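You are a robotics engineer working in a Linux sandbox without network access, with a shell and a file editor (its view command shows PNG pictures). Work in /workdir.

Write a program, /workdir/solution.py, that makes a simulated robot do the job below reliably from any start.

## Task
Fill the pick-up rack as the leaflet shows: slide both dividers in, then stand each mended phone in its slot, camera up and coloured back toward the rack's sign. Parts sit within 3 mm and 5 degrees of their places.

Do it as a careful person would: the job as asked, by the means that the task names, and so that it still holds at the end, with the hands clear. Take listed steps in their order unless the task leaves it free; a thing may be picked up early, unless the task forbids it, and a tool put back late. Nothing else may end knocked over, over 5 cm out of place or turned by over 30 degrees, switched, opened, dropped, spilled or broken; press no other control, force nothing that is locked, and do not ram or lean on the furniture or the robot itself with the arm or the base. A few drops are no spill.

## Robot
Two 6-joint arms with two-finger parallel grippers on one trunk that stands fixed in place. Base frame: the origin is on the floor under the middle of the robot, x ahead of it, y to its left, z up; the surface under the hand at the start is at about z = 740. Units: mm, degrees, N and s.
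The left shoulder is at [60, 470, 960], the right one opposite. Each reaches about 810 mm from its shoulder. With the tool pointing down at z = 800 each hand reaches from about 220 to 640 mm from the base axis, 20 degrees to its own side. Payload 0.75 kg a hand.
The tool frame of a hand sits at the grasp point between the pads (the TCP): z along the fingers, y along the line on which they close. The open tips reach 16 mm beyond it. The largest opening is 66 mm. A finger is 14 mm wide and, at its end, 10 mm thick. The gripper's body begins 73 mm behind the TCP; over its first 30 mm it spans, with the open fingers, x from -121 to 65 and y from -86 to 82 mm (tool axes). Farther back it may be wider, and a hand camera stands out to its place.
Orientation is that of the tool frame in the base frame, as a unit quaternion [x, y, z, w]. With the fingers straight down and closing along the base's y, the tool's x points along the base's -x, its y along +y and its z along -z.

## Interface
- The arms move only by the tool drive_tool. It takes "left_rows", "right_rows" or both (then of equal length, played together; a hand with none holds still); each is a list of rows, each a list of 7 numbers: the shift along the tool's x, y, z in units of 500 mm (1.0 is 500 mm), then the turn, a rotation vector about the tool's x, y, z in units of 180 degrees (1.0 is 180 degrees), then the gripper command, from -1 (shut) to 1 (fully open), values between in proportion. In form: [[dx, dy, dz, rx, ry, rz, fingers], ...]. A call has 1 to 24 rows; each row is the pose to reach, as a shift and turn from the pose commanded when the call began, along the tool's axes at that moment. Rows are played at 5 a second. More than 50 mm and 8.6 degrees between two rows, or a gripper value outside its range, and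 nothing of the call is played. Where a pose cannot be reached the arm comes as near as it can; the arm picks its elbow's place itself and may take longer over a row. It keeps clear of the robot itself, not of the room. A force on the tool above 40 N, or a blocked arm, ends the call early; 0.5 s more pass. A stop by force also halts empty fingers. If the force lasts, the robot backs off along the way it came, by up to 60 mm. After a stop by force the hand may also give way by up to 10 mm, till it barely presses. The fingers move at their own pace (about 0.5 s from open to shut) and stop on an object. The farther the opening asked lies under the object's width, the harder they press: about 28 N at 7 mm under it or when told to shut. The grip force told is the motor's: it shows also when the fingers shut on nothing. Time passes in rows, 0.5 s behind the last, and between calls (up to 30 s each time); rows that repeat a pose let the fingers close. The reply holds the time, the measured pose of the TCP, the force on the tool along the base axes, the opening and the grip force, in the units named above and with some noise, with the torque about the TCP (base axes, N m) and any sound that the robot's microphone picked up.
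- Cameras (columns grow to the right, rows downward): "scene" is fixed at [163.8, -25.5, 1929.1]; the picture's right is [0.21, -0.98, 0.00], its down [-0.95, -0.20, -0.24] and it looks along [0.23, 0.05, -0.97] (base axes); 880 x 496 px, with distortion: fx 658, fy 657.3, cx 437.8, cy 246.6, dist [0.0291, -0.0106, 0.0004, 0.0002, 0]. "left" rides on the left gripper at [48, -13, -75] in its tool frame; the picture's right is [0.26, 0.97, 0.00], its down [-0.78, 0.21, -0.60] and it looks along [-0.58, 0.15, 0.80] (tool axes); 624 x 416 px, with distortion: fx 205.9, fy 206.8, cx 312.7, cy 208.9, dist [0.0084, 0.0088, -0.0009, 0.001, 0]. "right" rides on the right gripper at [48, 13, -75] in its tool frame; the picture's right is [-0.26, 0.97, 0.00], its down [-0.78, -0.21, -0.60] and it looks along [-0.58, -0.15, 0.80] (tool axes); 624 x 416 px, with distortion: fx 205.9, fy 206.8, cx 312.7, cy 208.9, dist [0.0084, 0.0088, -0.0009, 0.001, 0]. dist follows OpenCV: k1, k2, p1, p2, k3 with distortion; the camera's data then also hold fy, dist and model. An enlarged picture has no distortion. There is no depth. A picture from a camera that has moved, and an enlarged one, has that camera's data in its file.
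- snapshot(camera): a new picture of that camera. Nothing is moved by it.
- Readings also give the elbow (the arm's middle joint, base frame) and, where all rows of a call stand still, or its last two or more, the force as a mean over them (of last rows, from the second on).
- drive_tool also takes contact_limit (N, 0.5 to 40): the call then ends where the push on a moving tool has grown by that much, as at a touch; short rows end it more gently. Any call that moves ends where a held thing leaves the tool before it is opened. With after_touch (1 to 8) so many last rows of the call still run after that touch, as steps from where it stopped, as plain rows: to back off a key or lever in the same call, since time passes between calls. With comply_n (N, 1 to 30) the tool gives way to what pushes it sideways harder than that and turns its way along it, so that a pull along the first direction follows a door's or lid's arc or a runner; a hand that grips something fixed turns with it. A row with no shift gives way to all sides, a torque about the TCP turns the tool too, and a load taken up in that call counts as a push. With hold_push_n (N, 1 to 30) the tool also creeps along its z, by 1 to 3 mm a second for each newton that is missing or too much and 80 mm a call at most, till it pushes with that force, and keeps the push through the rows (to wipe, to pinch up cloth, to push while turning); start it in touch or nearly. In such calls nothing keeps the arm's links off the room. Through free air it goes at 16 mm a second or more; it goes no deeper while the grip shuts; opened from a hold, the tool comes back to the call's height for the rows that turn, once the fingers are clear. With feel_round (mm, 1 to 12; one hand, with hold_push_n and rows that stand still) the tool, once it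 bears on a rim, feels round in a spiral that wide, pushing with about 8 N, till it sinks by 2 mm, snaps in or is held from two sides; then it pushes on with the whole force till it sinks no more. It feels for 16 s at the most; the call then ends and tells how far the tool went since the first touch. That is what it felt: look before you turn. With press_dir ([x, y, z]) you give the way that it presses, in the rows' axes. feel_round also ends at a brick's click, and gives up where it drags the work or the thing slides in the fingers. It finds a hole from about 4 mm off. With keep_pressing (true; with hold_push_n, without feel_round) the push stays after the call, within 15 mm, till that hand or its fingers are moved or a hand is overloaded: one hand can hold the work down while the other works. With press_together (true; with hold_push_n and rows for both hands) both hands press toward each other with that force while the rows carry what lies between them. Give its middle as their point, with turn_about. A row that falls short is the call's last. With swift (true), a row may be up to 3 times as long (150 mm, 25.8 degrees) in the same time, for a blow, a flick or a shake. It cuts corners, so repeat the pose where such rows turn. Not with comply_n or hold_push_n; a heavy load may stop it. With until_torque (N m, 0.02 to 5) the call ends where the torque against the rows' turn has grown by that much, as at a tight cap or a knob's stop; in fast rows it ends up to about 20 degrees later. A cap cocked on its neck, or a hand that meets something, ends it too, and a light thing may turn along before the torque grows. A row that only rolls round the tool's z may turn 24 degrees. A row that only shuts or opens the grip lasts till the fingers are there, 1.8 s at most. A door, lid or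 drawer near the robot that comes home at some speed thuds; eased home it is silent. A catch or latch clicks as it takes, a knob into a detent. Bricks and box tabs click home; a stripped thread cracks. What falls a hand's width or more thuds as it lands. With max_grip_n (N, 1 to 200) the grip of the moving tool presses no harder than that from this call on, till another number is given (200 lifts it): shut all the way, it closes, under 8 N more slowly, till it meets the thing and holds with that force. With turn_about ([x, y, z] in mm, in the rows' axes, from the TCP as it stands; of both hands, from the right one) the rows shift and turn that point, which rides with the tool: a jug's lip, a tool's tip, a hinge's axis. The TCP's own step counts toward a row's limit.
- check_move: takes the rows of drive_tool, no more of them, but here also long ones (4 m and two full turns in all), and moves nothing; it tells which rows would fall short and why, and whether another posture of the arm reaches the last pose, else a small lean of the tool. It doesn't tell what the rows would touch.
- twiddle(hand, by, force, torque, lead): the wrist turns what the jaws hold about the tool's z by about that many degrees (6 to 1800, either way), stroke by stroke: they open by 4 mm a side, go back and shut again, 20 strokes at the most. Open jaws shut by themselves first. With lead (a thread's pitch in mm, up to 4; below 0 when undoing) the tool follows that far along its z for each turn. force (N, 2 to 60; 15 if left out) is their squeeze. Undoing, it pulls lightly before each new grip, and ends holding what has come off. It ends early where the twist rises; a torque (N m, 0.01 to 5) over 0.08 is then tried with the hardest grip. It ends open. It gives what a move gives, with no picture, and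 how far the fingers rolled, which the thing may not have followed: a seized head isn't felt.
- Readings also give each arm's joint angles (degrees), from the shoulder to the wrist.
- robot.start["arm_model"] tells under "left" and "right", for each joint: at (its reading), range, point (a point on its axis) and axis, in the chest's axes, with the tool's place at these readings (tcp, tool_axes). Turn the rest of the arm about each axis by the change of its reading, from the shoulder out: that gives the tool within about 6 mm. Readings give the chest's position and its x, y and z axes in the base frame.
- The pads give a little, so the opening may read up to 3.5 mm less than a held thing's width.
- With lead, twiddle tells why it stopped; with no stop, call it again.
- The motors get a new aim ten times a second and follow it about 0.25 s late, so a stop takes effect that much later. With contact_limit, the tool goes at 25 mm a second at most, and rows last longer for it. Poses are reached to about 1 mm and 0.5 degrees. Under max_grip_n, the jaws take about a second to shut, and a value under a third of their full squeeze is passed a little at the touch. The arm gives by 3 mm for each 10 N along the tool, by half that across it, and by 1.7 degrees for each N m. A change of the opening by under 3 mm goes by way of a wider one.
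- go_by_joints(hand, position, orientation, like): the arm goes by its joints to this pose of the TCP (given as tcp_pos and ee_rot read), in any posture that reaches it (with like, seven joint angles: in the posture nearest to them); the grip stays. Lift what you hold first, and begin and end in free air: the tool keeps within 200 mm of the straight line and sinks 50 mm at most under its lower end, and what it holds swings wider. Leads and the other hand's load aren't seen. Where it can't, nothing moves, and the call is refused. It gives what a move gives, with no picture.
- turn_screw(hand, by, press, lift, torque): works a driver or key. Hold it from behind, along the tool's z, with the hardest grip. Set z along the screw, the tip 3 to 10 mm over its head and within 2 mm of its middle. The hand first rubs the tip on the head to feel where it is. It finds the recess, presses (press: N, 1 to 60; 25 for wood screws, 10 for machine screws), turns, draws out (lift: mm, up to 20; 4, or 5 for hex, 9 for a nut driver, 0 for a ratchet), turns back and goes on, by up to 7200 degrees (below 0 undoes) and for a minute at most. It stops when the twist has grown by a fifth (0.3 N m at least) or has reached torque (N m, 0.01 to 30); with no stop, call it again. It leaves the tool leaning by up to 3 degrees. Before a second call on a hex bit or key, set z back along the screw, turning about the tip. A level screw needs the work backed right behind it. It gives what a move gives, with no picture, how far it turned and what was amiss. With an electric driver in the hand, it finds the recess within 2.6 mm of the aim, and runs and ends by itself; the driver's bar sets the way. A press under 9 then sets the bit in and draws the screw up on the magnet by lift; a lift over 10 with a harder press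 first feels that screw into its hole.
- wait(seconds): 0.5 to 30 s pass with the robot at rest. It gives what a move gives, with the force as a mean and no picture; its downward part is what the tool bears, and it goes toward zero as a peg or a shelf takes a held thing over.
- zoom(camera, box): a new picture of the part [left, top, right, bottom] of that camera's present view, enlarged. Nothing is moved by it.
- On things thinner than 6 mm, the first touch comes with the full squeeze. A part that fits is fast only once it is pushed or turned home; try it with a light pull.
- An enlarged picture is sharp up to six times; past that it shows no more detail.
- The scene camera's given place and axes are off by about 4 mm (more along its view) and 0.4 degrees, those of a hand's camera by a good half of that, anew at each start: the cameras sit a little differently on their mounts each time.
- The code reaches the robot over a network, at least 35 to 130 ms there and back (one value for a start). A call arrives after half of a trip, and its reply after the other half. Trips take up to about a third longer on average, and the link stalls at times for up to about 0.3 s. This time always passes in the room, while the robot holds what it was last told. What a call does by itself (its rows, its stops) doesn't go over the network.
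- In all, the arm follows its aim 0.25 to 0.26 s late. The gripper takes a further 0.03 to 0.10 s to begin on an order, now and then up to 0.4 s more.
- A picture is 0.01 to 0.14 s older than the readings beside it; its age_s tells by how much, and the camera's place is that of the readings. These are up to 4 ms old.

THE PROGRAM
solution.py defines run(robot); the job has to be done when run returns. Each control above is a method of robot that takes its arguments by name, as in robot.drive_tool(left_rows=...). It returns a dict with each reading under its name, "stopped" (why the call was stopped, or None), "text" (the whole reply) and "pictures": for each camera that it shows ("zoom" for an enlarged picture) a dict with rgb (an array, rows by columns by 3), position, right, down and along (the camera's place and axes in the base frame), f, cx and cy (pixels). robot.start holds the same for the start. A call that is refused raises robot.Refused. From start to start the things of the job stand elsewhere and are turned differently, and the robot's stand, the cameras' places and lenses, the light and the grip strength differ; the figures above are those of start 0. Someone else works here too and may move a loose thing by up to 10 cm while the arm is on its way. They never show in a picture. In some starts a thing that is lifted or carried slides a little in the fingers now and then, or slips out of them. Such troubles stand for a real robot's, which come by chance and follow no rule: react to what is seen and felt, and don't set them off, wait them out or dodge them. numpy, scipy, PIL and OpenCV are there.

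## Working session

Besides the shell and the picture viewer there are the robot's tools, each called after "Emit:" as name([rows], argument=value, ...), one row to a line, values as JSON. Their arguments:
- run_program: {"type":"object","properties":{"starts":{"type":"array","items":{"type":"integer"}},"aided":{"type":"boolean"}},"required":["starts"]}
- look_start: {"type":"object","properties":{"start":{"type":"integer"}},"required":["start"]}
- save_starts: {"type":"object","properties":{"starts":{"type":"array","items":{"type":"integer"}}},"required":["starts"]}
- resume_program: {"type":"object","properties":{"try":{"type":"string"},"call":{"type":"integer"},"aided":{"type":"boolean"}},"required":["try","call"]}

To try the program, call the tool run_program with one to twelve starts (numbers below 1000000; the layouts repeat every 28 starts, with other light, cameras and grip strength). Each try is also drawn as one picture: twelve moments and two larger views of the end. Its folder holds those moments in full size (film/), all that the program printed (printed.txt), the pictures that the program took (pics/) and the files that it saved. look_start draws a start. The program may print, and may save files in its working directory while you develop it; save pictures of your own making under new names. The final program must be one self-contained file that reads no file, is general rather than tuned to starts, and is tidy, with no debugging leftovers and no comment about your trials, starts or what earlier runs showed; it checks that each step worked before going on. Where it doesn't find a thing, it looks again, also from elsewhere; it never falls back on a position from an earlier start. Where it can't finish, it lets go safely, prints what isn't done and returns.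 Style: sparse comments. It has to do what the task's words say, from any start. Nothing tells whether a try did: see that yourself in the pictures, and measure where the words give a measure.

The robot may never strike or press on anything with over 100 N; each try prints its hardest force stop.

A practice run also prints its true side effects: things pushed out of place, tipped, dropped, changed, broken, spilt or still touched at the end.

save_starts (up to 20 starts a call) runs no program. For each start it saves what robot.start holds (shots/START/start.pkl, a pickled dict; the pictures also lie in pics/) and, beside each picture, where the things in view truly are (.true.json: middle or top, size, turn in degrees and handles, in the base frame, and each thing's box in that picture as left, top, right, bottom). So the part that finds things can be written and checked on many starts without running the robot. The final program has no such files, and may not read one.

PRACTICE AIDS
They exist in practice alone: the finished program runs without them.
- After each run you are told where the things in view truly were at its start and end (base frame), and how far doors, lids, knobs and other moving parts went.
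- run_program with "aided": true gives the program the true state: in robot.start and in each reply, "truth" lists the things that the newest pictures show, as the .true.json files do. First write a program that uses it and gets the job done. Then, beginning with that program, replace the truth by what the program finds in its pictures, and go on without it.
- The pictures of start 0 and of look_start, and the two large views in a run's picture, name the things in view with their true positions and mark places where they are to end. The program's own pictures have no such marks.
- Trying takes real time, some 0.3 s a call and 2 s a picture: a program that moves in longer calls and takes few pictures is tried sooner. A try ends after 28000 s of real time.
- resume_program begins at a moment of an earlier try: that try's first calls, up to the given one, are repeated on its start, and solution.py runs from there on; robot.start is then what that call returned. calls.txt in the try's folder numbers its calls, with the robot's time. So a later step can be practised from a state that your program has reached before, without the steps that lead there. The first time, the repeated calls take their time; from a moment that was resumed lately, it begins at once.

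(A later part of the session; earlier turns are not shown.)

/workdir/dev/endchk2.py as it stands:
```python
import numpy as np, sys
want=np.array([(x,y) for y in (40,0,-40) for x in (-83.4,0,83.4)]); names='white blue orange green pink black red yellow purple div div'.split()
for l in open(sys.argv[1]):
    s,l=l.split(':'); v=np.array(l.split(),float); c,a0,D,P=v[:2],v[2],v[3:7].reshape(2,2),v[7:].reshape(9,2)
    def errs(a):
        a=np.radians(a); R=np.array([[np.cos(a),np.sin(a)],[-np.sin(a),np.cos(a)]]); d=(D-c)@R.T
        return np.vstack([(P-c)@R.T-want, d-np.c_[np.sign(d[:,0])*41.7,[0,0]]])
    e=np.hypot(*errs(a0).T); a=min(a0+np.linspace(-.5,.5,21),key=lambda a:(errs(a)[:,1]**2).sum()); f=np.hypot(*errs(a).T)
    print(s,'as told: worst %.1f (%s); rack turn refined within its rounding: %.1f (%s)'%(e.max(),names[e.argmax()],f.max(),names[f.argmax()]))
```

Emit:
run_program(starts=[2853,2854,2855,2856,2857,2858,2859,2860,2861,2863])

```text
start 2853: the program ran to its end; ended at 1037 s after 707 calls; force stops 0; side effects: none; picture: runs/039_start2853/film.png
truly, at the start (base frame, mm): pick-up rack middle [550.0, -342.0, 788.0], turned -45.0 degrees; rack divider middle [358.0, -134.0, 796.0], turned -92.0 degrees; rack divider middle [356.0, -174.0, 796.0], turned -92.0 degrees; white mended phone middle [377.0, 118.0, 755.0], turned -93.0 degrees; blue mended phone middle [542.0, 116.0, 755.0], turned 90.0 degrees; orange mended phone middle [362.0, -61.0, 755.0], turned -94.0 degrees; green mended phone middle [550.0, -64.0, 755.0], turned -89.0 degrees; pink mended phone middle [344.0, 246.0, 751.0], turned -82.0 degrees; black mended phone middle [554.0, 229.0, 754.0], turned -41.0 degrees; red mended phone middle [370.0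, 29.0, 755.0], turned 86.0 degrees; yellow mended phone middle [546.0, 26.0, 755.0], turned -89.0 degrees; purple mended phone middle [322.0, -353.0, 744.0], turned -17.0 degrees; short phone mat middle [374.0, 73.0, 745.0], turned -95.0 degrees; divider stand middle [357.0, -155.0, 752.0], turned -92.0 degrees; long phone mat middle [546.0, 26.0, 745.0], turned -87.0 degrees; charger middle [328.0, 335.0, 750.0], turned -94.0 degrees
truly, at the end (base frame, mm): pick-up rack middle [550.0, -341.0, 788.0], turned -46.0 degrees; rack divider middle [522.0, -312.0, 800.0], turned -46.0 degrees; rack divider middle [580.0, -371.0, 800.0], turned -46.0 degrees; white mended phone middle [521.0, -253.0, 846.0], turned -45.0 degrees; blue mended phone middle [579.0, -313.0, 846.0], turned -46.0 degrees; orange mended phone middle [639.0, -373.0, 846.0], turned -46.0 degrees; green mended phone middle [492.0, -284.0, 828.0], turned -46.0 degrees; pink mended phone middle [552.0, -340.0, 828.0], turned -46.0 degrees; black mended phone middle [608.0, -401.0, 828.0], turned -45.0 degrees; red mended phone middle [465.0, -309.0, 810.0], turned -46.0 degrees; yellow mended phone middle [521.0, -371.0, 810.0], turned -46.0 degrees; purple mended phone middle [579.0, -430.0, 810.0], turned -46.0 degrees; mailer front wall middle [316.0, 725.0, 741.0], turned to 0.0 degrees (shut 90.0, open 0.0); mailer right front ear middle [317.0, 605.0, 741.0], turned to -0.0 degrees (shut 90.0, open 0.0); mailer middle [405.0, 725.0, 741.0], turned -90.0 degrees; mailer left front ear middle [317.0, 845.0, 741.0], turned to -0.0 degrees (shut 90.0, open 0.0)
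truly, parts that move: mailer front wall turns from 90 (shut) to 0 (open) degrees: 0 at the start, 0 to 0 on the way, 0 at the end; mailer right front ear turns from 90 (shut) to 0 (open) degrees: -0 at the start, -0 to -0 on the way, -0 at the end; mailer left front ear turns from 90 (shut) to 0 (open) degrees: -0 at the start, -0 to -0 on the way, -0 at the end; mailer right inner wall turns from 90 (shut) to 0 (open) degrees: 0 at the start, 0 to 0 on the way, 0 at the end
The rack is filled.

start 2854: the program ran to its end; ended at 947 s after 641 calls; force stops 0; side effects: none; picture: runs/039_start2854/film.png
truly, at the start (base frame, mm): pick-up rack middle [573.0, -308.0, 788.0], turned -104.0 degrees; rack divider middle [362.0, -97.0, 796.0], turned -98.0 degrees; rack divider middle [356.0, -136.0, 796.0], turned -98.0 degrees; white mended phone middle [360.0, 160.0, 755.0], turned -89.0 degrees; blue mended phone middle [579.0, 156.0, 755.0], turned 85.0 degrees; orange mended phone middle [394.0, -334.0, 744.0], turned -162.0 degrees; green mended phone middle [573.0, -24.0, 755.0], turned -94.0 degrees; pink mended phone middle [394.0, 275.0, 754.0], turned 5.0 degrees; black mended phone middle [659.0, 291.0, 747.0], turned 81.0 degrees; red mended phone middle [358.0, 70.0, 755.0], turned 90.0 degrees; yellow mended phone middle [576.0, 66.0, 755.0], turned -94.0 degrees; purple mended phone middle [570.0, -114.0, 755.0], turned -90.0 degrees; mailer right front ear middle [317.0, 655.0, 741.0], turned to -0.0 degrees (shut 90.0, open 0.0); mailer right outer wall middle [405.0, 644.0, 741.0], turned to -0.0 degrees (shut 90.0, open 0.0); mailer right wall top middle [405.0, 608.0, 741.0], turned to 0.0 degrees (shut 90.0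, open 0.0); mailer right inner wall middle [405.0, 573.0, 741.0], turned to 0.0 degrees (shut 90.0, open 0.0)
truly, at the end (base frame, mm): pick-up rack middle [575.0, -308.0, 788.0], turned -104.0 degrees; rack divider middle [565.0, -348.0, 800.0], turned -104.0 degrees; rack divider middle [584.0, -268.0, 800.0], turned -103.0 degrees; white mended phone middle [635.0, -236.0, 846.0], turned -104.0 degrees; blue mended phone middle [615.0, -319.0, 846.0], turned -104.0 degrees; orange mended phone middle [595.0, -398.0, 846.0], turned -104.0 degrees; green mended phone middle [595.0, -227.0, 828.0], turned -104.0 degrees; pink mended phone middle [575.0, -309.0, 828.0], turned -103.0 degrees; black mended phone middle [555.0, -388.0, 828.0], turned -104.0 degrees; red mended phone middle [557.0, -219.0, 810.0], turned -104.0 degrees; yellow mended phone middle [535.0, -298.0, 810.0], turned -103.0 degrees; purple mended phone middle [516.0, -381.0, 810.0], turned -104.0 degrees; mailer front wall middle [316.0, 775.0, 741.0], turned to 0.0 degrees (shut 90.0, open 0.0); mailer right front ear middle [317.0, 655.0, 741.0], turned to -0.0 degrees (shut 90.0, open 0.0); mailer left front ear middle [317.0, 895.0, 741.0], turned to -0.0 degrees (shut 90.0, open 0.0); mailer middle [405.0, 775.0, 741.0], turned -90.0 degrees
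truly, parts that move: mailer right front ear turns from 90 (shut) to 0 (open) degrees: -0 at the start, -0 to -0 on the way, -0 at the end; mailer right outer wall turns from 90 (shut) to 0 (open) degrees: -0 at the start, -0 to -0 on the way, -0 at the end; mailer right wall top turns from 90 (shut) to 0 (open) degrees: 0 at the start, 0 to 0 on the way, 0 at the end; mailer right inner wall turns from 90 (shut) to 0 (open) degrees: 0 at the start, 0 to 0 on the way, 0 at the end; mailer front wall turns from 90 (shut) to 0 (open) degrees: 0 at the start, 0 to 0 on the way, 0 at the end; mailer left front ear turns from 90 (shut) to 0 (open) degrees: -0 at the start, -0 to -0 on the way, -0 at the end; mailer right lid wing turns from 90 (shut) to 0 (open) degrees: 0 at the start, 0 to 0 on the way, 0 at the end; mailer right back ear turns from 90 (shut) to 0 (open) degrees: 0 at the start, 0 to 0 on the way, 0 at the end
The rack is filled.

start 2855: the program ran to its end; ended at 1036 s after 723 calls; force stops 0; side effects: none; picture: runs/039_start2855/film.png
truly, at the start (base frame, mm): pick-up rack middle [565.0, -411.0, 788.0], turned -160.0 degrees; rack divider middle [341.0, -305.0, 796.0], turned -95.0 degrees; rack divider middle [338.0, -345.0, 796.0], turned -95.0 degrees; white mended phone middle [336.0, 113.0, 755.0], turned 74.0 degrees; blue mended phone middle [542.0, 63.0, 755.0], turned 85.0 degrees; orange mended phone middle [339.0, -121.0, 755.0], turned -93.0 degrees; green mended phone middle [535.0, -117.0, 755.0], turned -94.0 degrees; pink mended phone middle [330.0, 212.0, 746.0], turned -97.0 degrees; black mended phone middle [582.0, 153.0, 755.0], turned 86.0 degrees; red mended phone middle [344.0, -31.0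, 755.0], turned 87.0 degrees; yellow mended phone middle [538.0, -27.0, 755.0], turned -94.0 degrees; purple mended phone middle [529.0, -238.0, 753.0], turned 111.0 degrees; short phone mat middle [347.0, 14.0, 745.0], turned -94.0 degrees; divider stand middle [339.0, -327.0, 752.0], turned -95.0 degrees; long phone mat middle [538.0, -27.0, 745.0], turned -92.0 degrees; charger middle [328.0, 284.0, 750.0], turned -94.0 degrees
truly, at the end (base frame, mm): pick-up rack middle [566.0, -411.0, 788.0], turned -160.0 degrees; rack divider middle [527.0, -425.0, 800.0], turned -160.0 degrees; rack divider middle [606.0, -397.0, 800.0], turned -160.0 degrees; white mended phone middle [658.0, -422.0, 846.0], turned -161.0 degrees; blue mended phone middle [581.0, -448.0, 846.0], turned -160.0 degrees; orange mended phone middle [499.0, -476.0, 846.0], turned -160.0 degrees; green mended phone middle [645.0, -384.0, 828.0], turned -160.0 degrees; pink mended phone middle [566.0, -412.0, 828.0], turned -160.0 degrees; black mended phone middle [488.0, -440.0, 828.0], turned -160.0 degrees; red mended phone middle [633.0, -345.0, 810.0], turned -160.0 degrees; yellow mended phone middle [554.0, -375.0, 810.0], turned -160.0 degrees; purple mended phone middle [475.0, -400.0, 810.0], turned -160.0 degrees; mailer front wall middle [316.0, 675.0, 741.0], turned to 0.0 degrees (shut 90.0, open 0.0); mailer left front ear middle [317.0, 795.0, 741.0], turned to -0.0 degrees (shut 90.0, open 0.0); mailer middle [405.0, 675.0, 741.0], turned -90.0 degrees; mailer right front ear middle [317.0, 555.0, 741.0], turned to -0.0 degrees (shut 90.0, open 0.0)
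truly, parts that move: mailer front wall turns from 90 (shut) to 0 (open) degrees: 0 at the start, 0 to 0 on the way, 0 at the end; mailer left front ear turns from 90 (shut) to 0 (open) degrees: -0 at the start, -0 to -0 on the way, -0 at the end; mailer right front ear turns from 90 (shut) to 0 (open) degrees: -0 at the start, -0 to -0 on the way, -0 at the end; mailer right inner wall turns from 90 (shut) to 0 (open) degrees: 0 at the start, 0 to 0 on the way, 0 at the end; mailer right wall top turns from 90 (shut) to 0 (open) degrees: 0 at the start, 0 to 0 on the way, 0 at the end; mailer right outer wall turns from 90 (shut) to 0 (open) degrees: -0 at the start, -0 to -0 on the way, -0 at the end; mailer right back ear turns from 90 (shut) to 0 (open) degrees: 0 at the start, 0 to 0 on the way, 0 at the end; mailer right lid wing turns from 90 (shut) to 0 (open) degrees: 0 at the start, 0 to 0 on the way, 0 at the end
Trying again: the left divider is not where it was.
The rack is filled.

start 2856: the program ran to its end; ended at 1059 s after 704 calls; force stops 0; side effects: none; picture: runs/039_start2856/film.png
truly, at the start (base frame, mm): pick-up rack middle [576.0, -218.0, 788.0], turned 83.0 degrees; rack divider middle [350.0, -47.0, 796.0], turned -76.0 degrees; rack divider middle [360.0, -85.0, 796.0], turned -76.0 degrees; white mended phone middle [344.0, 251.0, 755.0], turned -89.0 degrees; blue mended phone middle [592.0, 277.0, 755.0], turned 87.0 degrees; orange mended phone middle [341.0, 71.0, 755.0], turned -90.0 degrees; green mended phone middle [591.0, 97.0, 755.0], turned -92.0 degrees; pink mended phone middle [295.0, 369.0, 754.0], turned 180.0 degrees; black mended phone middle [679.0, 368.0, 751.0], turned -83.0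 degrees; red mended phone middle [342.0, 161.0, 755.0], turned 90.0 degrees; yellow mended phone middle [592.0, 187.0, 755.0], turned -92.0 degrees; purple mended phone middle [591.0, 7.0, 755.0], turned -88.0 degrees; divider stand middle [355.0, -68.0, 752.0], turned -76.0 degrees; mailer right front ear middle [317.0, 755.0, 741.0], turned to -0.0 degrees (shut 90.0, open 0.0); mailer right wall top middle [405.0, 708.0, 741.0], turned to 0.0 degrees (shut 90.0, open 0.0); mailer right outer wall middle [405.0, 744.0, 741.0], turned to -0.0 degrees (shut 90.0, open 0.0)
truly, at the end (base frame, mm): pick-up rack middle [535.0, -218.0, 788.0], turned 76.0 degrees; rack divider middle [525.0, -258.0, 800.0], turned 76.0 degrees; rack divider middle [546.0, -177.0, 800.0], turned 76.0 degrees; white mended phone middle [478.0, -288.0, 846.0], turned 76.0 degrees; blue mended phone middle [495.0, -208.0, 846.0], turned 76.0 degrees; orange mended phone middle [516.0, -125.0, 846.0], turned 75.0 degrees; green mended phone middle [515.0, -298.0, 828.0], turned 76.0 degrees; pink mended phone middle [534.0, -217.0, 828.0], turned 76.0 degrees; black mended phone middle [556.0, -136.0, 828.0], turned 77.0 degrees; red mended phone middle [555.0, -307.0, 810.0], turned 76.0 degrees; yellow mended phone middle [574.0, -227.0, 810.0], turned 75.0 degrees; purple mended phone middle [595.0, -146.0, 810.0], turned 76.0 degrees; mailer right front ear middle [317.0, 755.0, 741.0], turned to -0.0 degrees (shut 90.0, open 0.0); mailer right wall top middle [405.0, 708.0, 741.0], turned to 0.0 degrees (shut 90.0, open 0.0); mailer right inner wall middle [405.0, 673.0, 741.0], turned to 0.0 degrees (shut 90.0, open 0.0); mailer right outer wall middle [405.0, 744.0, 741.0], turned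 to -0.0 degrees (shut 90.0, open 0.0)
truly, parts that move: mailer right front ear turns from 90 (shut) to 0 (open) degrees: -0 at the start, -0 to -0 on the way, -0 at the end; mailer right wall top turns from 90 (shut) to 0 (open) degrees: 0 at the start, 0 to 0 on the way, 0 at the end; mailer right outer wall turns from 90 (shut) to 0 (open) degrees: -0 at the start, -0 to -0 on the way, -0 at the end; mailer right inner wall turns from 90 (shut) to 0 (open) degrees: 0 at the start, 0 to 0 on the way, 0 at the end
Trying again: the fingers do not get round the pink phone.
The rack is filled.

start 2857: the program ran to its end; ended at 993 s after 698 calls; force stops 0; side effects: none; picture: runs/039_start2857/film.png
truly, at the start (base frame, mm): pick-up rack middle [518.0, -257.0, 788.0], turned -64.0 degrees; rack divider middle [318.0, -81.0, 796.0], turned -59.0 degrees; rack divider middle [338.0, -115.0, 796.0], turned -59.0 degrees; white mended phone middle [362.0, 214.0, 755.0], turned -89.0 degrees; blue mended phone middle [608.0, 239.0, 755.0], turned 82.0 degrees; orange mended phone middle [359.0, 34.0, 755.0], turned -90.0 degrees; green mended phone middle [594.0, 60.0, 755.0], turned -97.0 degrees; pink mended phone middle [364.0, 304.0, 755.0], turned -89.0 degrees; black mended phone middle [615.0, 329.0, 755.0], turned 82.0 degrees; red mended phone middle [360.0, 124.0, 755.0], turned 90.0 degrees; yellow mended phone middle [601.0, 150.0, 755.0], turned -97.0 degrees; purple mended phone middle [586.0, -30.0, 755.0], turned -93.0 degrees; divider stand middle [329.0, -99.0, 752.0], turned -59.0 degrees; short phone mat middle [361.0, 169.0, 745.0], turned -91.0 degrees
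truly, at the end (base frame, mm): pick-up rack middle [510.0, -255.0, 788.0], turned -64.0 degrees; rack divider middle [493.0, -217.0, 800.0], turned -64.0 degrees; rack divider middle [529.0, -292.0, 800.0], turned -64.0 degrees; white mended phone middle [511.0, -161.0, 846.0], turned -64.0 degrees; blue mended phone middle [547.0, -237.0, 846.0], turned -65.0 degrees; orange mended phone middle [584.0, -311.0, 846.0], turned -64.0 degrees; green mended phone middle [474.0, -180.0, 828.0], turned -64.0 degrees; pink mended phone middle [511.0, -254.0, 828.0], turned -64.0 degrees; black mended phone middle [545.0, -329.0, 828.0], turned -64.0 degrees; red mended phone middle [437.0, -198.0, 810.0], turned -64.0 degrees; yellow mended phone middle [474.0, -271.0, 810.0], turned -64.0 degrees; purple mended phone middle [510.0, -346.0, 810.0], turned -64.0 degrees; mailer right front ear middle [317.0, 705.0, 741.0], turned to -0.0 degrees (shut 90.0, open 0.0); mailer right outer wall middle [405.0, 694.0, 741.0], turned to -0.0 degrees (shut 90.0, open 0.0); mailer right wall top middle [405.0, 658.0, 741.0], turned to 0.0 degrees (shut 90.0, open 0.0); mailer front wall middle [316.0, 825.0, 741.0], turned to 0.0 degrees (shut 90.0, open 0.0)
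truly, parts that move: mailer right front ear turns from 90 (shut) to 0 (open) degrees: -0 at the start, -0 to -0 on the way, -0 at the end; mailer right outer wall turns from 90 (shut) to 0 (open) degrees: -0 at the start, -0 to -0 on the way, -0 at the end; mailer right wall top turns from 90 (shut) to 0 (open) degrees: 0 at the start, 0 to 0 on the way, 0 at the end; mailer front wall turns from 90 (shut) to 0 (open) degrees: 0 at the start, 0 to 0 on the way, 0 at the end; mailer right inner wall turns from 90 (shut) to 0 (open) degrees: 0 at the start, 0 to 0 on the way, 0 at the end
Trying again: the orange phone has left the left hand.
Trying again: the red phone lies askew in the left hand.
Trying again: the red phone has left the left hand.
Trying again: the rack is not where it was.
The rack is filled.

start 2858: the program ran to its end; ended at 1232 s after 826 calls; force stops 0; side effects: none; picture: runs/039_start2858/film.png
truly, at the start (base frame, mm): pick-up rack middle [407.0, -388.0, 788.0], turned -33.0 degrees; rack divider middle [338.0, -192.0, 796.0], turned -93.0 degrees; rack divider middle [336.0, -232.0, 796.0], turned -93.0 degrees; white mended phone middle [370.0, 115.0, 755.0], turned -88.0 degrees; blue mended phone middle [576.0, 93.0, 755.0], turned 78.0 degrees; orange mended phone middle [370.0, -65.0, 755.0], turned -89.0 degrees; green mended phone middle [597.0, -68.0, 755.0], turned 53.0 degrees; pink mended phone middle [348.0, 227.0, 755.0], turned -170.0 degrees; black mended phone middle [682.0, 216.0, 750.0], turned -88.0 degrees; red mended phone middle [332.0, 21.0, 755.0], turned -86.0 degrees; yellow mended phone middle [517.0, -173.0, 755.0], turned -110.0 degrees; purple mended phone middle [631.0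, -375.0, 744.0], turned 14.0 degrees; divider stand middle [337.0, -214.0, 752.0], turned -93.0 degrees; short phone mat middle [370.0, 70.0, 745.0], turned -90.0 degrees; long phone mat middle [561.0, 4.0, 745.0], turned -99.0 degrees; charger middle [328.0, 334.0, 750.0], turned -94.0 degrees
truly, at the end (base frame, mm): pick-up rack middle [406.0, -388.0, 788.0], turned -33.0 degrees; rack divider middle [371.0, -365.0, 800.0], turned -33.0 degrees; rack divider middle [442.0, -411.0, 800.0], turned -33.0 degrees; white mended phone middle [356.0, -310.0, 846.0], turned -33.0 degrees; blue mended phone middle [426.0, -355.0, 846.0], turned -33.0 degrees; orange mended phone middle [498.0, -400.0, 846.0], turned -33.0 degrees; green mended phone middle [337.0, -343.0, 828.0], turned -33.0 degrees; pink mended phone middle [406.0, -388.0, 828.0], turned -33.0 degrees; black mended phone middle [475.0, -432.0, 828.0], turned -33.0 degrees; red mended phone middle [314.0, -376.0, 810.0], turned -33.0 degrees; yellow mended phone middle [383.0, -422.0, 810.0], turned -33.0 degrees; purple mended phone middle [456.0, -466.0, 810.0], turned -33.0 degrees; mailer front wall middle [316.0, 725.0, 741.0], turned to 0.0 degrees (shut 90.0, open 0.0); mailer right front ear middle [317.0, 605.0, 741.0], turned to -0.0 degrees (shut 90.0, open 0.0); mailer middle [405.0, 725.0, 741.0], turned -90.0 degrees; mailer left front ear middle [317.0, 845.0, 741.0], turned to -0.0 degrees (shut 90.0, open 0.0)
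truly, parts that move: mailer front wall turns from 90 (shut) to 0 (open) degrees: 0 at the start, 0 to 0 on the way, 0 at the end; mailer right front ear turns from 90 (shut) to 0 (open) degrees: -0 at the start, -0 to -0 on the way, -0 at the end; mailer left front ear turns from 90 (shut) to 0 (open) degrees: -0 at the start, -0 to -0 on the way, -0 at the end; mailer right inner wall turns from 90 (shut) to 0 (open) degrees: 0 at the start, 0 to 0 on the way, 0 at the end; mailer right wall top turns from 90 (shut) to 0 (open) degrees: 0 at the start, 0 to 0 on the way, 0 at the end; mailer right outer wall turns from 90 (shut) to 0 (open) degrees: -0 at the start, -0 to -0 on the way, -0 at the end
Trying again: the orange phone is not where it was.
Trying again: the yellow phone has left the right hand.
The rack is filled.

start 2859: the program ran to its end; ended at 768 s after 769 calls; force stops 0; side effects: none; picture: runs/039_start2859/film.png
truly, at the start (base frame, mm): pick-up rack middle [513.0, -281.0, 788.0], turned 171.0 degrees; rack divider middle [332.0, -85.0, 796.0], turned -113.0 degrees; rack divider middle [317.0, -122.0, 796.0], turned -113.0 degrees; white mended phone middle [349.0, 253.0, 755.0], turned -87.0 degrees; blue mended phone middle [532.0, 265.0, 755.0], turned 87.0 degrees; orange mended phone middle [352.0, 73.0, 755.0], turned -88.0 degrees; green mended phone middle [582.0, 81.0, 755.0], turned -102.0 degrees; pink mended phone middle [333.0, 366.0, 754.0], turned 148.0 degrees; black mended phone middle [503.0, 414.0, 746.0], turned -90.0 degrees; red mended phone middle [350.0, 163.0, 755.0], turned 92.0 degrees; yellow mended phone middle [532.0, 175.0, 755.0], turned -92.0 degrees; purple mended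 phone middle [486.0, -115.0, 744.0], turned -21.0 degrees; divider stand middle [324.0, -105.0, 752.0], turned -113.0 degrees; short phone mat middle [349.0, 208.0, 745.0], turned -89.0 degrees; long phone mat middle [532.0, 175.0, 745.0], turned -90.0 degrees; rack leaflet middle [795.0, -46.0, 873.0], turned -91.0 degrees
truly, at the end (base frame, mm): pick-up rack middle [513.0, -281.0, 788.0], turned 171.0 degrees; rack divider middle [555.0, -287.0, 800.0], turned 171.0 degrees; rack divider middle [316.0, -122.0, 796.0], turned -113.0 degrees; white mended phone middle [349.0, 253.0, 755.0], turned -87.0 degrees; blue mended phone middle [532.0, 265.0, 755.0], turned 87.0 degrees; orange mended phone middle [352.0, 73.0, 755.0], turned -88.0 degrees; green mended phone middle [582.0, 81.0, 755.0], turned -102.0 degrees; pink mended phone middle [333.0, 366.0, 754.0], turned 148.0 degrees; black mended phone middle [503.0, 414.0, 746.0], turned -90.0 degrees; red mended phone middle [350.0, 163.0, 755.0], turned 92.0 degrees; yellow mended phone middle [532.0, 175.0, 755.0], turned -92.0 degrees; purple mended phone middle [486.0, -115.0, 744.0], turned -21.0 degrees; mailer right front ear middle [317.0, 755.0, 741.0], turned to -0.0 degrees (shut 90.0, open 0.0); mailer right wall top middle [405.0, 708.0, 741.0], turned to 0.0 degrees (shut 90.0, open 0.0); mailer right inner wall middle [405.0, 673.0, 741.0], turned to 0.0 degrees (shut 90.0, open 0.0); mailer right outer wall middle [405.0, 744.0, 741.0], turned to -0.0 degrees (shut 90.0, open 0.0)
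truly, parts that move: mailer right front ear turns from 90 (shut) to 0 (open) degrees: -0 at the start, -0 to -0 on the way, -0 at the end; mailer right wall top turns from 90 (shut) to 0 (open) degrees: 0 at the start, 0 to 0 on the way, 0 at the end; mailer right inner wall turns from 90 (shut) to 0 (open) degrees: 0 at the start, 0 to 0 on the way, 0 at the end; mailer right outer wall turns from 90 (shut) to 0 (open) degrees: -0 at the start, -0 to -0 on the way, -0 at the end
Trying again: the right divider is not where it was.
Trying again: the right divider is not where it was.
Trying again: the right divider is not where it was.
Trying again: the right divider is not where it was.
Trying again: the right divider is not where it was.
Leaving it for now: the right divider is not where it was.
Trying again: the right divider is not where it was.
Trying again: the right divider is not where it was.
Trying again: the right divider is not where it was.
Trying again: the right divider is not where it was.
Trying again: the right divider is not where it was.
Leaving it for now: the right divider is not where it was.
Trying again: the right divider is not where it was.
Trying again: the right divider is not where it was.
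Trying again: the right divider is not where it was.
Trying again: the right divider is not where it was.
Trying again: the right divider is not where it was.
Leaving it for now: the right divider is not where it was.
Giving up: the dividers are not in.
Not in place: right divider, white phone, blue phone, orange phone, green phone, pink phone, black phone, red phone, yellow phone, purple phone.

start 2860: the program ran to its end; ended at 1099 s after 752 calls; force stops 0; side effects: none; picture: runs/039_start2860/film.png
truly, at the start (base frame, mm): pick-up rack middle [542.0, -399.0, 788.0], turned 24.0 degrees; rack divider middle [408.0, -107.0, 796.0], turned -113.0 degrees; rack divider middle [392.0, -144.0, 796.0], turned -113.0 degrees; white mended phone middle [368.0, 161.0, 755.0], turned -71.0 degrees; blue mended phone middle [626.0, 123.0, 755.0], turned 85.0 degrees; orange mended phone middle [321.0, -305.0, 744.0], turned 15.0 degrees; green mended phone middle [619.0, -56.0, 755.0], turned -94.0 degrees; pink mended phone middle [341.0, 247.0, 755.0], turned -71.0 degrees; black mended phone middle [708.0, 237.0, 751.0], turned -80.0 degrees; red mended phone middle [395.0, 75.0, 755.0], turned 108.0 degrees; yellow mended phone middle [623.0, 33.0, 755.0], turned -94.0 degrees; purple mended phone middle [582.0, -166.0, 754.0], turned -96.0 degrees; mailer right outer wall middle [405.0, 594.0, 741.0], turned to -0.0 degrees (shut 90.0, open 0.0); mailer right front ear middle [317.0, 605.0, 741.0], turned to -0.0 degrees (shut 90.0, open 0.0); mailer middle [405.0, 725.0, 741.0], turned -90.0 degrees; mailer right wall top middle [405.0, 558.0, 741.0], turned to 0.0 degrees (shut 90.0, open 0.0)
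truly, at the end (base frame, mm): pick-up rack middle [542.0, -399.0, 788.0], turned 24.0 degrees; rack divider middle [504.0, -416.0, 800.0], turned 24.0 degrees; rack divider middle [580.0, -383.0, 800.0], turned 24.0 degrees; white mended phone middle [449.0, -398.0, 846.0], turned 24.0 degrees; blue mended phone middle [525.0, -362.0, 846.0], turned 24.0 degrees; orange mended phone middle [603.0, -329.0, 846.0], turned 24.0 degrees; green mended phone middle [465.0, -433.0, 828.0], turned 24.0 degrees; pink mended phone middle [541.0, -398.0, 828.0], turned 24.0 degrees; black mended phone middle [618.0, -363.0, 828.0], turned 24.0 degrees; red mended phone middle [480.0, -469.0, 810.0], turned 24.0 degrees; yellow mended phone middle [557.0, -436.0, 810.0], turned 24.0 degrees; purple mended phone middle [633.0, -401.0, 810.0], turned 24.0 degrees; mailer front wall middle [316.0, 725.0, 741.0], turned to 0.0 degrees (shut 90.0, open 0.0); mailer right front ear middle [317.0, 605.0, 741.0], turned to -0.0 degrees (shut 90.0, open 0.0); mailer middle [405.0, 725.0, 741.0], turned -90.0 degrees; mailer right outer wall middle [405.0, 594.0, 741.0], turned to -0.0 degrees (shut 90.0, open 0.0)
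truly, parts that move: mailer right outer wall turns from 90 (shut) to 0 (open) degrees: -0 at the start, -0 to -0 on the way, -0 at the end; mailer right front ear turns from 90 (shut) to 0 (open) degrees: -0 at the start, -0 to -0 on the way, -0 at the end; mailer right wall top turns from 90 (shut) to 0 (open) degrees: 0 at the start, 0 to 0 on the way, 0 at the end; mailer front wall turns from 90 (shut) to 0 (open) degrees: 0 at the start, 0 to 0 on the way, 0 at the end; mailer left front ear turns from 90 (shut) to 0 (open) degrees: -0 at the start, -0 to -0 on the way, -0 at the end; mailer right inner wall turns from 90 (shut) to 0 (open) degrees: 0 at the start, 0 to 0 on the way, 0 at the end; mailer right lid wing turns from 90 (shut) to 0 (open) degrees: 0 at the start, 0 to 0 on the way, 0 at the end; mailer right back ear turns from 90 (shut) to 0 (open) degrees: 0 at the start, 0 to 0 on the way, 0 at the end
The rack is filled.

start 2861: the program ran to its end; ended at 892 s after 588 calls; force stops 0; side effects: none; picture: runs/039_start2861/film.png
truly, at the start (base frame, mm): pick-up rack middle [471.0, -332.0, 788.0], turned -56.0 degrees; rack divider middle [351.0, -79.0, 796.0], turned -115.0 degrees; rack divider middle [334.0, -115.0, 796.0], turned -115.0 degrees; white mended phone middle [351.0, 183.0, 755.0], turned -88.0 degrees; blue mended phone middle [513.0, 184.0, 755.0], turned 87.0 degrees; orange mended phone middle [351.0, 3.0, 755.0], turned -89.0 degrees; green mended phone middle [513.0, 4.0, 755.0], turned -92.0 degrees; pink mended phone middle [330.0, 287.0, 755.0], turned 93.0 degrees; black mended phone middle [472.0, 270.0, 755.0], turned 88.0 degrees; red mended phone middle [351.0, 93.0, 755.0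], turned 91.0 degrees; yellow mended phone middle [513.0, 94.0, 755.0], turned -92.0 degrees; purple mended phone middle [514.0, -86.0, 755.0], turned -88.0 degrees; divider stand middle [342.0, -99.0, 752.0], turned -115.0 degrees; short phone mat middle [351.0, 138.0, 745.0], turned -90.0 degrees; long phone mat middle [513.0, 94.0, 745.0], turned -90.0 degrees; charger middle [328.0, 385.0, 750.0], turned -94.0 degrees
truly, at the end (base frame, mm): pick-up rack middle [474.0, -331.0, 788.0], turned -57.0 degrees; rack divider middle [450.0, -296.0, 800.0], turned -56.0 degrees; rack divider middle [497.0, -366.0, 800.0], turned -57.0 degrees; white mended phone middle [460.0, -239.0, 846.0], turned -56.0 degrees; blue mended phone middle [509.0, -309.0, 846.0], turned -57.0 degrees; orange mended phone middle [551.0, -379.0, 846.0], turned -57.0 degrees; green mended phone middle [429.0, -261.0, 828.0], turned -57.0 degrees; pink mended phone middle [474.0, -329.0, 828.0], turned -57.0 degrees; black mended phone middle [519.0, -403.0, 828.0], turned -57.0 degrees; red mended phone middle [394.0, -284.0, 810.0], turned -57.0 degrees; yellow mended phone middle [440.0, -351.0, 810.0], turned -56.0 degrees; purple mended phone middle [487.0, -422.0, 810.0], turned -57.0 degrees; mailer right front ear middle [317.0, 655.0, 741.0], turned to -0.0 degrees (shut 90.0, open 0.0); mailer front wall middle [316.0, 775.0, 741.0], turned to 0.0 degrees (shut 90.0, open 0.0); mailer right outer wall middle [405.0, 644.0, 741.0], turned to -0.0 degrees (shut 90.0, open 0.0); mailer middle [405.0, 775.0, 741.0], turned -90.0 degrees
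truly, parts that move: mailer right front ear turns from 90 (shut) to 0 (open) degrees: -0 at the start, -0 to -0 on the way, -0 at the end; mailer front wall turns from 90 (shut) to 0 (open) degrees: 0 at the start, 0 to 0 on the way, 0 at the end; mailer right outer wall turns from 90 (shut) to 0 (open) degrees: -0 at the start, -0 to -0 on the way, -0 at the end; mailer right inner wall turns from 90 (shut) to 0 (open) degrees: 0 at the start, 0 to 0 on the way, 0 at the end
The rack is filled.

start 2863: the program ran to its end; ended at 1000 s after 665 calls; force stops 0; side effects: none; picture: runs/039_start2863/film.png
truly, at the start (base frame, mm): pick-up rack middle [530.0, -202.0, 788.0], turned -5.0 degrees; rack divider middle [333.0, -33.0, 796.0], turned -102.0 degrees; rack divider middle [325.0, -72.0, 796.0], turned -102.0 degrees; white mended phone middle [361.0, 217.0, 755.0], turned -91.0 degrees; blue mended phone middle [617.0, 212.0, 751.0], turned -85.0 degrees; orange mended phone middle [352.0, 38.0, 755.0], turned -92.0 degrees; green mended phone middle [530.0, 26.0, 755.0], turned -91.0 degrees; pink mended phone middle [356.0, 328.0, 755.0], turned 109.0 degrees; black mended phone middle [526.0, 295.0, 755.0], turned 88.0 degrees; red mended phone middle [357.0, 127.0, 755.0], turned 88.0 degrees; yellow mended phone middle [528.0, 116.0, 755.0], turned -91.0 degrees; purple mended phone middle [549.0, -54.0, 755.0], turned 92.0 degrees; short phone mat middle [359.0, 172.0, 745.0], turned -93.0 degrees; divider stand middle [329.0, -54.0, 752.0], turned -102.0 degrees; long phone mat middle [528.0, 116.0, 745.0], turned -89.0 degrees; boxed cable middle [425.0, 435.0, 748.0], turned -87.0 degrees
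truly, at the end (base frame, mm): pick-up rack middle [531.0, -202.0, 788.0], turned -5.0 degrees; rack divider middle [489.0, -198.0, 800.0], turned -5.0 degrees; rack divider middle [573.0, -205.0, 800.0], turned -5.0 degrees; white mended phone middle [450.0, -156.0, 846.0], turned -5.0 degrees; blue mended phone middle [533.0, -161.0, 846.0], turned -6.0 degrees; orange mended phone middle [616.0, -168.0, 846.0], turned -5.0 degrees; green mended phone middle [448.0, -195.0, 828.0], turned -5.0 degrees; pink mended phone middle [530.0, -202.0, 828.0], turned -5.0 degrees; black mended phone middle [612.0, -210.0, 828.0], turned -5.0 degrees; red mended phone middle [443.0, -235.0, 810.0], turned -5.0 degrees; yellow mended phone middle [528.0, -240.0, 810.0], turned -5.0 degrees; purple mended phone middle [609.0, -250.0, 810.0], turned -5.0 degrees; mailer right outer wall middle [405.0, 694.0, 741.0], turned to -0.0 degrees (shut 90.0, open 0.0); mailer right wall top middle [405.0, 658.0, 741.0], turned to 0.0 degrees (shut 90.0, open 0.0); mailer right inner wall middle [405.0, 623.0, 741.0], turned to 0.0 degrees (shut 90.0, open 0.0); mailer middle [405.0, 825.0, 741.0], turned -90.0 degrees
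truly, parts that move: mailer right outer wall turns from 90 (shut) to 0 (open) degrees: -0 at the start, -0 to -0 on the way, -0 at the end; mailer right wall top turns from 90 (shut) to 0 (open) degrees: 0 at the start, 0 to 0 on the way, 0 at the end; mailer right inner wall turns from 90 (shut) to 0 (open) degrees: 0 at the start, 0 to 0 on the way, 0 at the end; mailer right front ear turns from 90 (shut) to 0 (open) degrees: -0 at the start, -0 to -0 on the way, -0 at the end; mailer front wall turns from 90 (shut) to 0 (open) degrees: 0 at the start, 0 to 0 on the way, 0 at the end
The rack is filled.
```

```bash
cd /workdir/dev; cat > r039.txt <<'EOF'
2853: 550 -341 -46 522 -312 580 -371 521 -253 579 -313 639 -373 492 -284 552 -340 608 -401 465 -309 521 -371 579 -430
2854: 575 -308 -104 565 -348 584 -268 635 -236 615 -319 595 -398 595 -227 575 -309 555 -388 557 -219 535 -298 516 -381
2855: 566 -411 -160 527 -425 606 -397 658 -422 581 -448 499 -476 645 -384 566 -412 488 -440 633 -345 554 -375 475 -400
2856: 535 -218 76 525 -258 546 -177 478 -288 495 -208 516 -125 515 -298 534 -217 556 -136 555 -307 574 -227 595 -146
2857: 510 -255 -64 493 -217 529 -292 511 -161 547 -237 584 -311 474 -180 511 -254 545 -329 437 -198 474 -271 510 -346
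2858: 406 -388 -33 371 -365 442 -411 356 -310 426 -355 498 -400 337 -343 406 -388 475 -432 314 -376 383 -422 456 -466
2860: 542 -399 24 504 -416 580 -383 449 -398 525 -362 603 -329 465 -433 541 -398 618 -363 480 -469 557 -436 633 -401
2861: 474 -331 -57 450 -296 497 -366 460 -239 509 -309 551 -379 429 -261 474 -329 519 -403 394 -284 440 -351 487 -422
2863: 531 -202 -5 489 -198 573 -205 450 -156 533 -161 616 -168 448 -195 530 -202 612 -210 443 -235 528 -240 609 -250
EOF
python3 endchk2.py r039.txt; cd ../runs/039_start2859; sed -n 95,175p calls.txt | cut -c1-90; ls pics | grep png | sed -n 50,110p | tr '\n' ' '
```

```text
2853 as told: worst 3.0 (green); rack turn refined within its rounding: 2.8 (green)
2854 as told: worst 1.8 (blue); rack turn refined within its rounding: 1.8 (blue)
2855 as told: worst 2.6 (orange); rack turn refined within its rounding: 2.2 (yellow)
2856 as told: worst 2.4 (orange); rack turn refined within its rounding: 2.5 (orange)
2857 as told: worst 2.2 (white); rack turn refined within its rounding: 2.3 (orange)
2858 as told: worst 2.1 (white); rack turn refined within its rounding: 1.7 (blue)
2860 as told: worst 2.1 (red); rack turn refined within its rounding: 2.3 (red)
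2861 as told: worst 2.1 (white); rack turn refined within its rounding: 2.3 (black)
2863 as told: worst 2.2 (black); rack turn refined within its rounding: 2.3 (black)
95 72.6 s zoom
96 76.3 s drive_tool
97 76.4 s zoom
98 76.7 s zoom
99 83.2 s drive_tool
100 87.0 s drive_tool
101 87.2 s zoom
102 90.7 s drive_tool
103 90.9 s zoom
104 96.2 s drive_tool
105 96.3 s zoom
106 101.2 s drive_tool
107 101.3 s zoom
108 102.0 s zoom
109 106.1 s drive_tool
110 106.2 s zoom
111 106.6 s zoom
112 109.2 s drive_tool
113 109.4 s zoom
114 109.7 s zoom
115 114.6 s drive_tool
116 114.7 s zoom
117 115.1 s zoom
118 117.6 s drive_tool
119 117.7 s zoom
120 122.0 s drive_tool
121 122.1 s zoom
122 126.8 s drive_tool
123 127.0 s zoom
124 127.3 s zoom
125 127.7 s zoom
126 128.3 s zoom
127 128.9 s zoom
128 130.0 s zoom
129 130.6 s zoom
130 131.6 s zoom
131 132.4 s zoom
132 133.5 s zoom
133 134.0 s zoom
134 135.1 s zoom
135 136.1 s zoom
136 136.6 s zoom
137 137.2 s zoom
138 137.9 s zoom
139 138.5 s zoom
140 139.0 s zoom
141 139.8 s zoom
142 140.5 s zoom
143 141.9 s zoom
144 142.5 s zoom
145 143.2 s zoom
146 143.9 s zoom
147 144.5 s zoom
148 145.2 s zoom
149 145.8 s zoom
150 146.4 s zoom
151 147.0 s zoom
152 147.6 s zoom
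153 148.6 s zoom
154 149.2 s zoom
155 149.9 s zoom
156 150.5 s zoom
157 151.1 s zoom
158 151.7 s zoom
159 152.4 s zoom
160 153.1 s zoom
161 153.7 s zoom
162 154.4 s zoom
163 155.2 s zoom
164 156.1 s zoom
165 156.7 s zoom
166 157.7 s zoom
167 158.4 s zoom
168 159.6 s zoom
169 160.2 s zoom
170 161.2 s zoom
171 162.5 s zoom
172 163.1 s zoom
173 163.7 s zoom
174 164.4 s zoom
175 165.4 s zoom
058_zoom.png 059_zoom.png 060_zoom.png 061_zoom.png 062_zoom.png 063_zoom.png 065_zoom.png 066_zoom.png 067_zoom.png 068_zoom.png 069_zoom.png 070_zoom.png 071_zoom.png 072_zoom.png 073_zoom.png 075_zoom.png 076_zoom.png 077_zoom.png 078_zoom.png 079_zoom.png 080_zoom.png 081_zoom.png 082_zoom.png 083_zoom.png 085_zoom.png 086_zoom.png 087_zoom.png 088_zoom.png 089_zoom.png 090_zoom.png 091_zoom.png 092_zoom.png 093_zoom.png 094_zoom.png 096_zoom.png 097_zoom.png 098_zoom.png 099_zoom.png 100_zoom.png 103_zoom.png 104_zoom.png 107_zoom.png 108_zoom.png 110_zoom.png 111_zoom.png 115_zoom.png 118_zoom.png 121_zoom.png 123_zoom.png 125_zoom.png 127_zoom.png 128_zoom.png 131_zoom.png 132_zoom.png 134_zoom.png 135_zoom.png 138_zoom.png 141_zoom.png 143_zoom.png 144_zoom.png 145_zoom.png 
```

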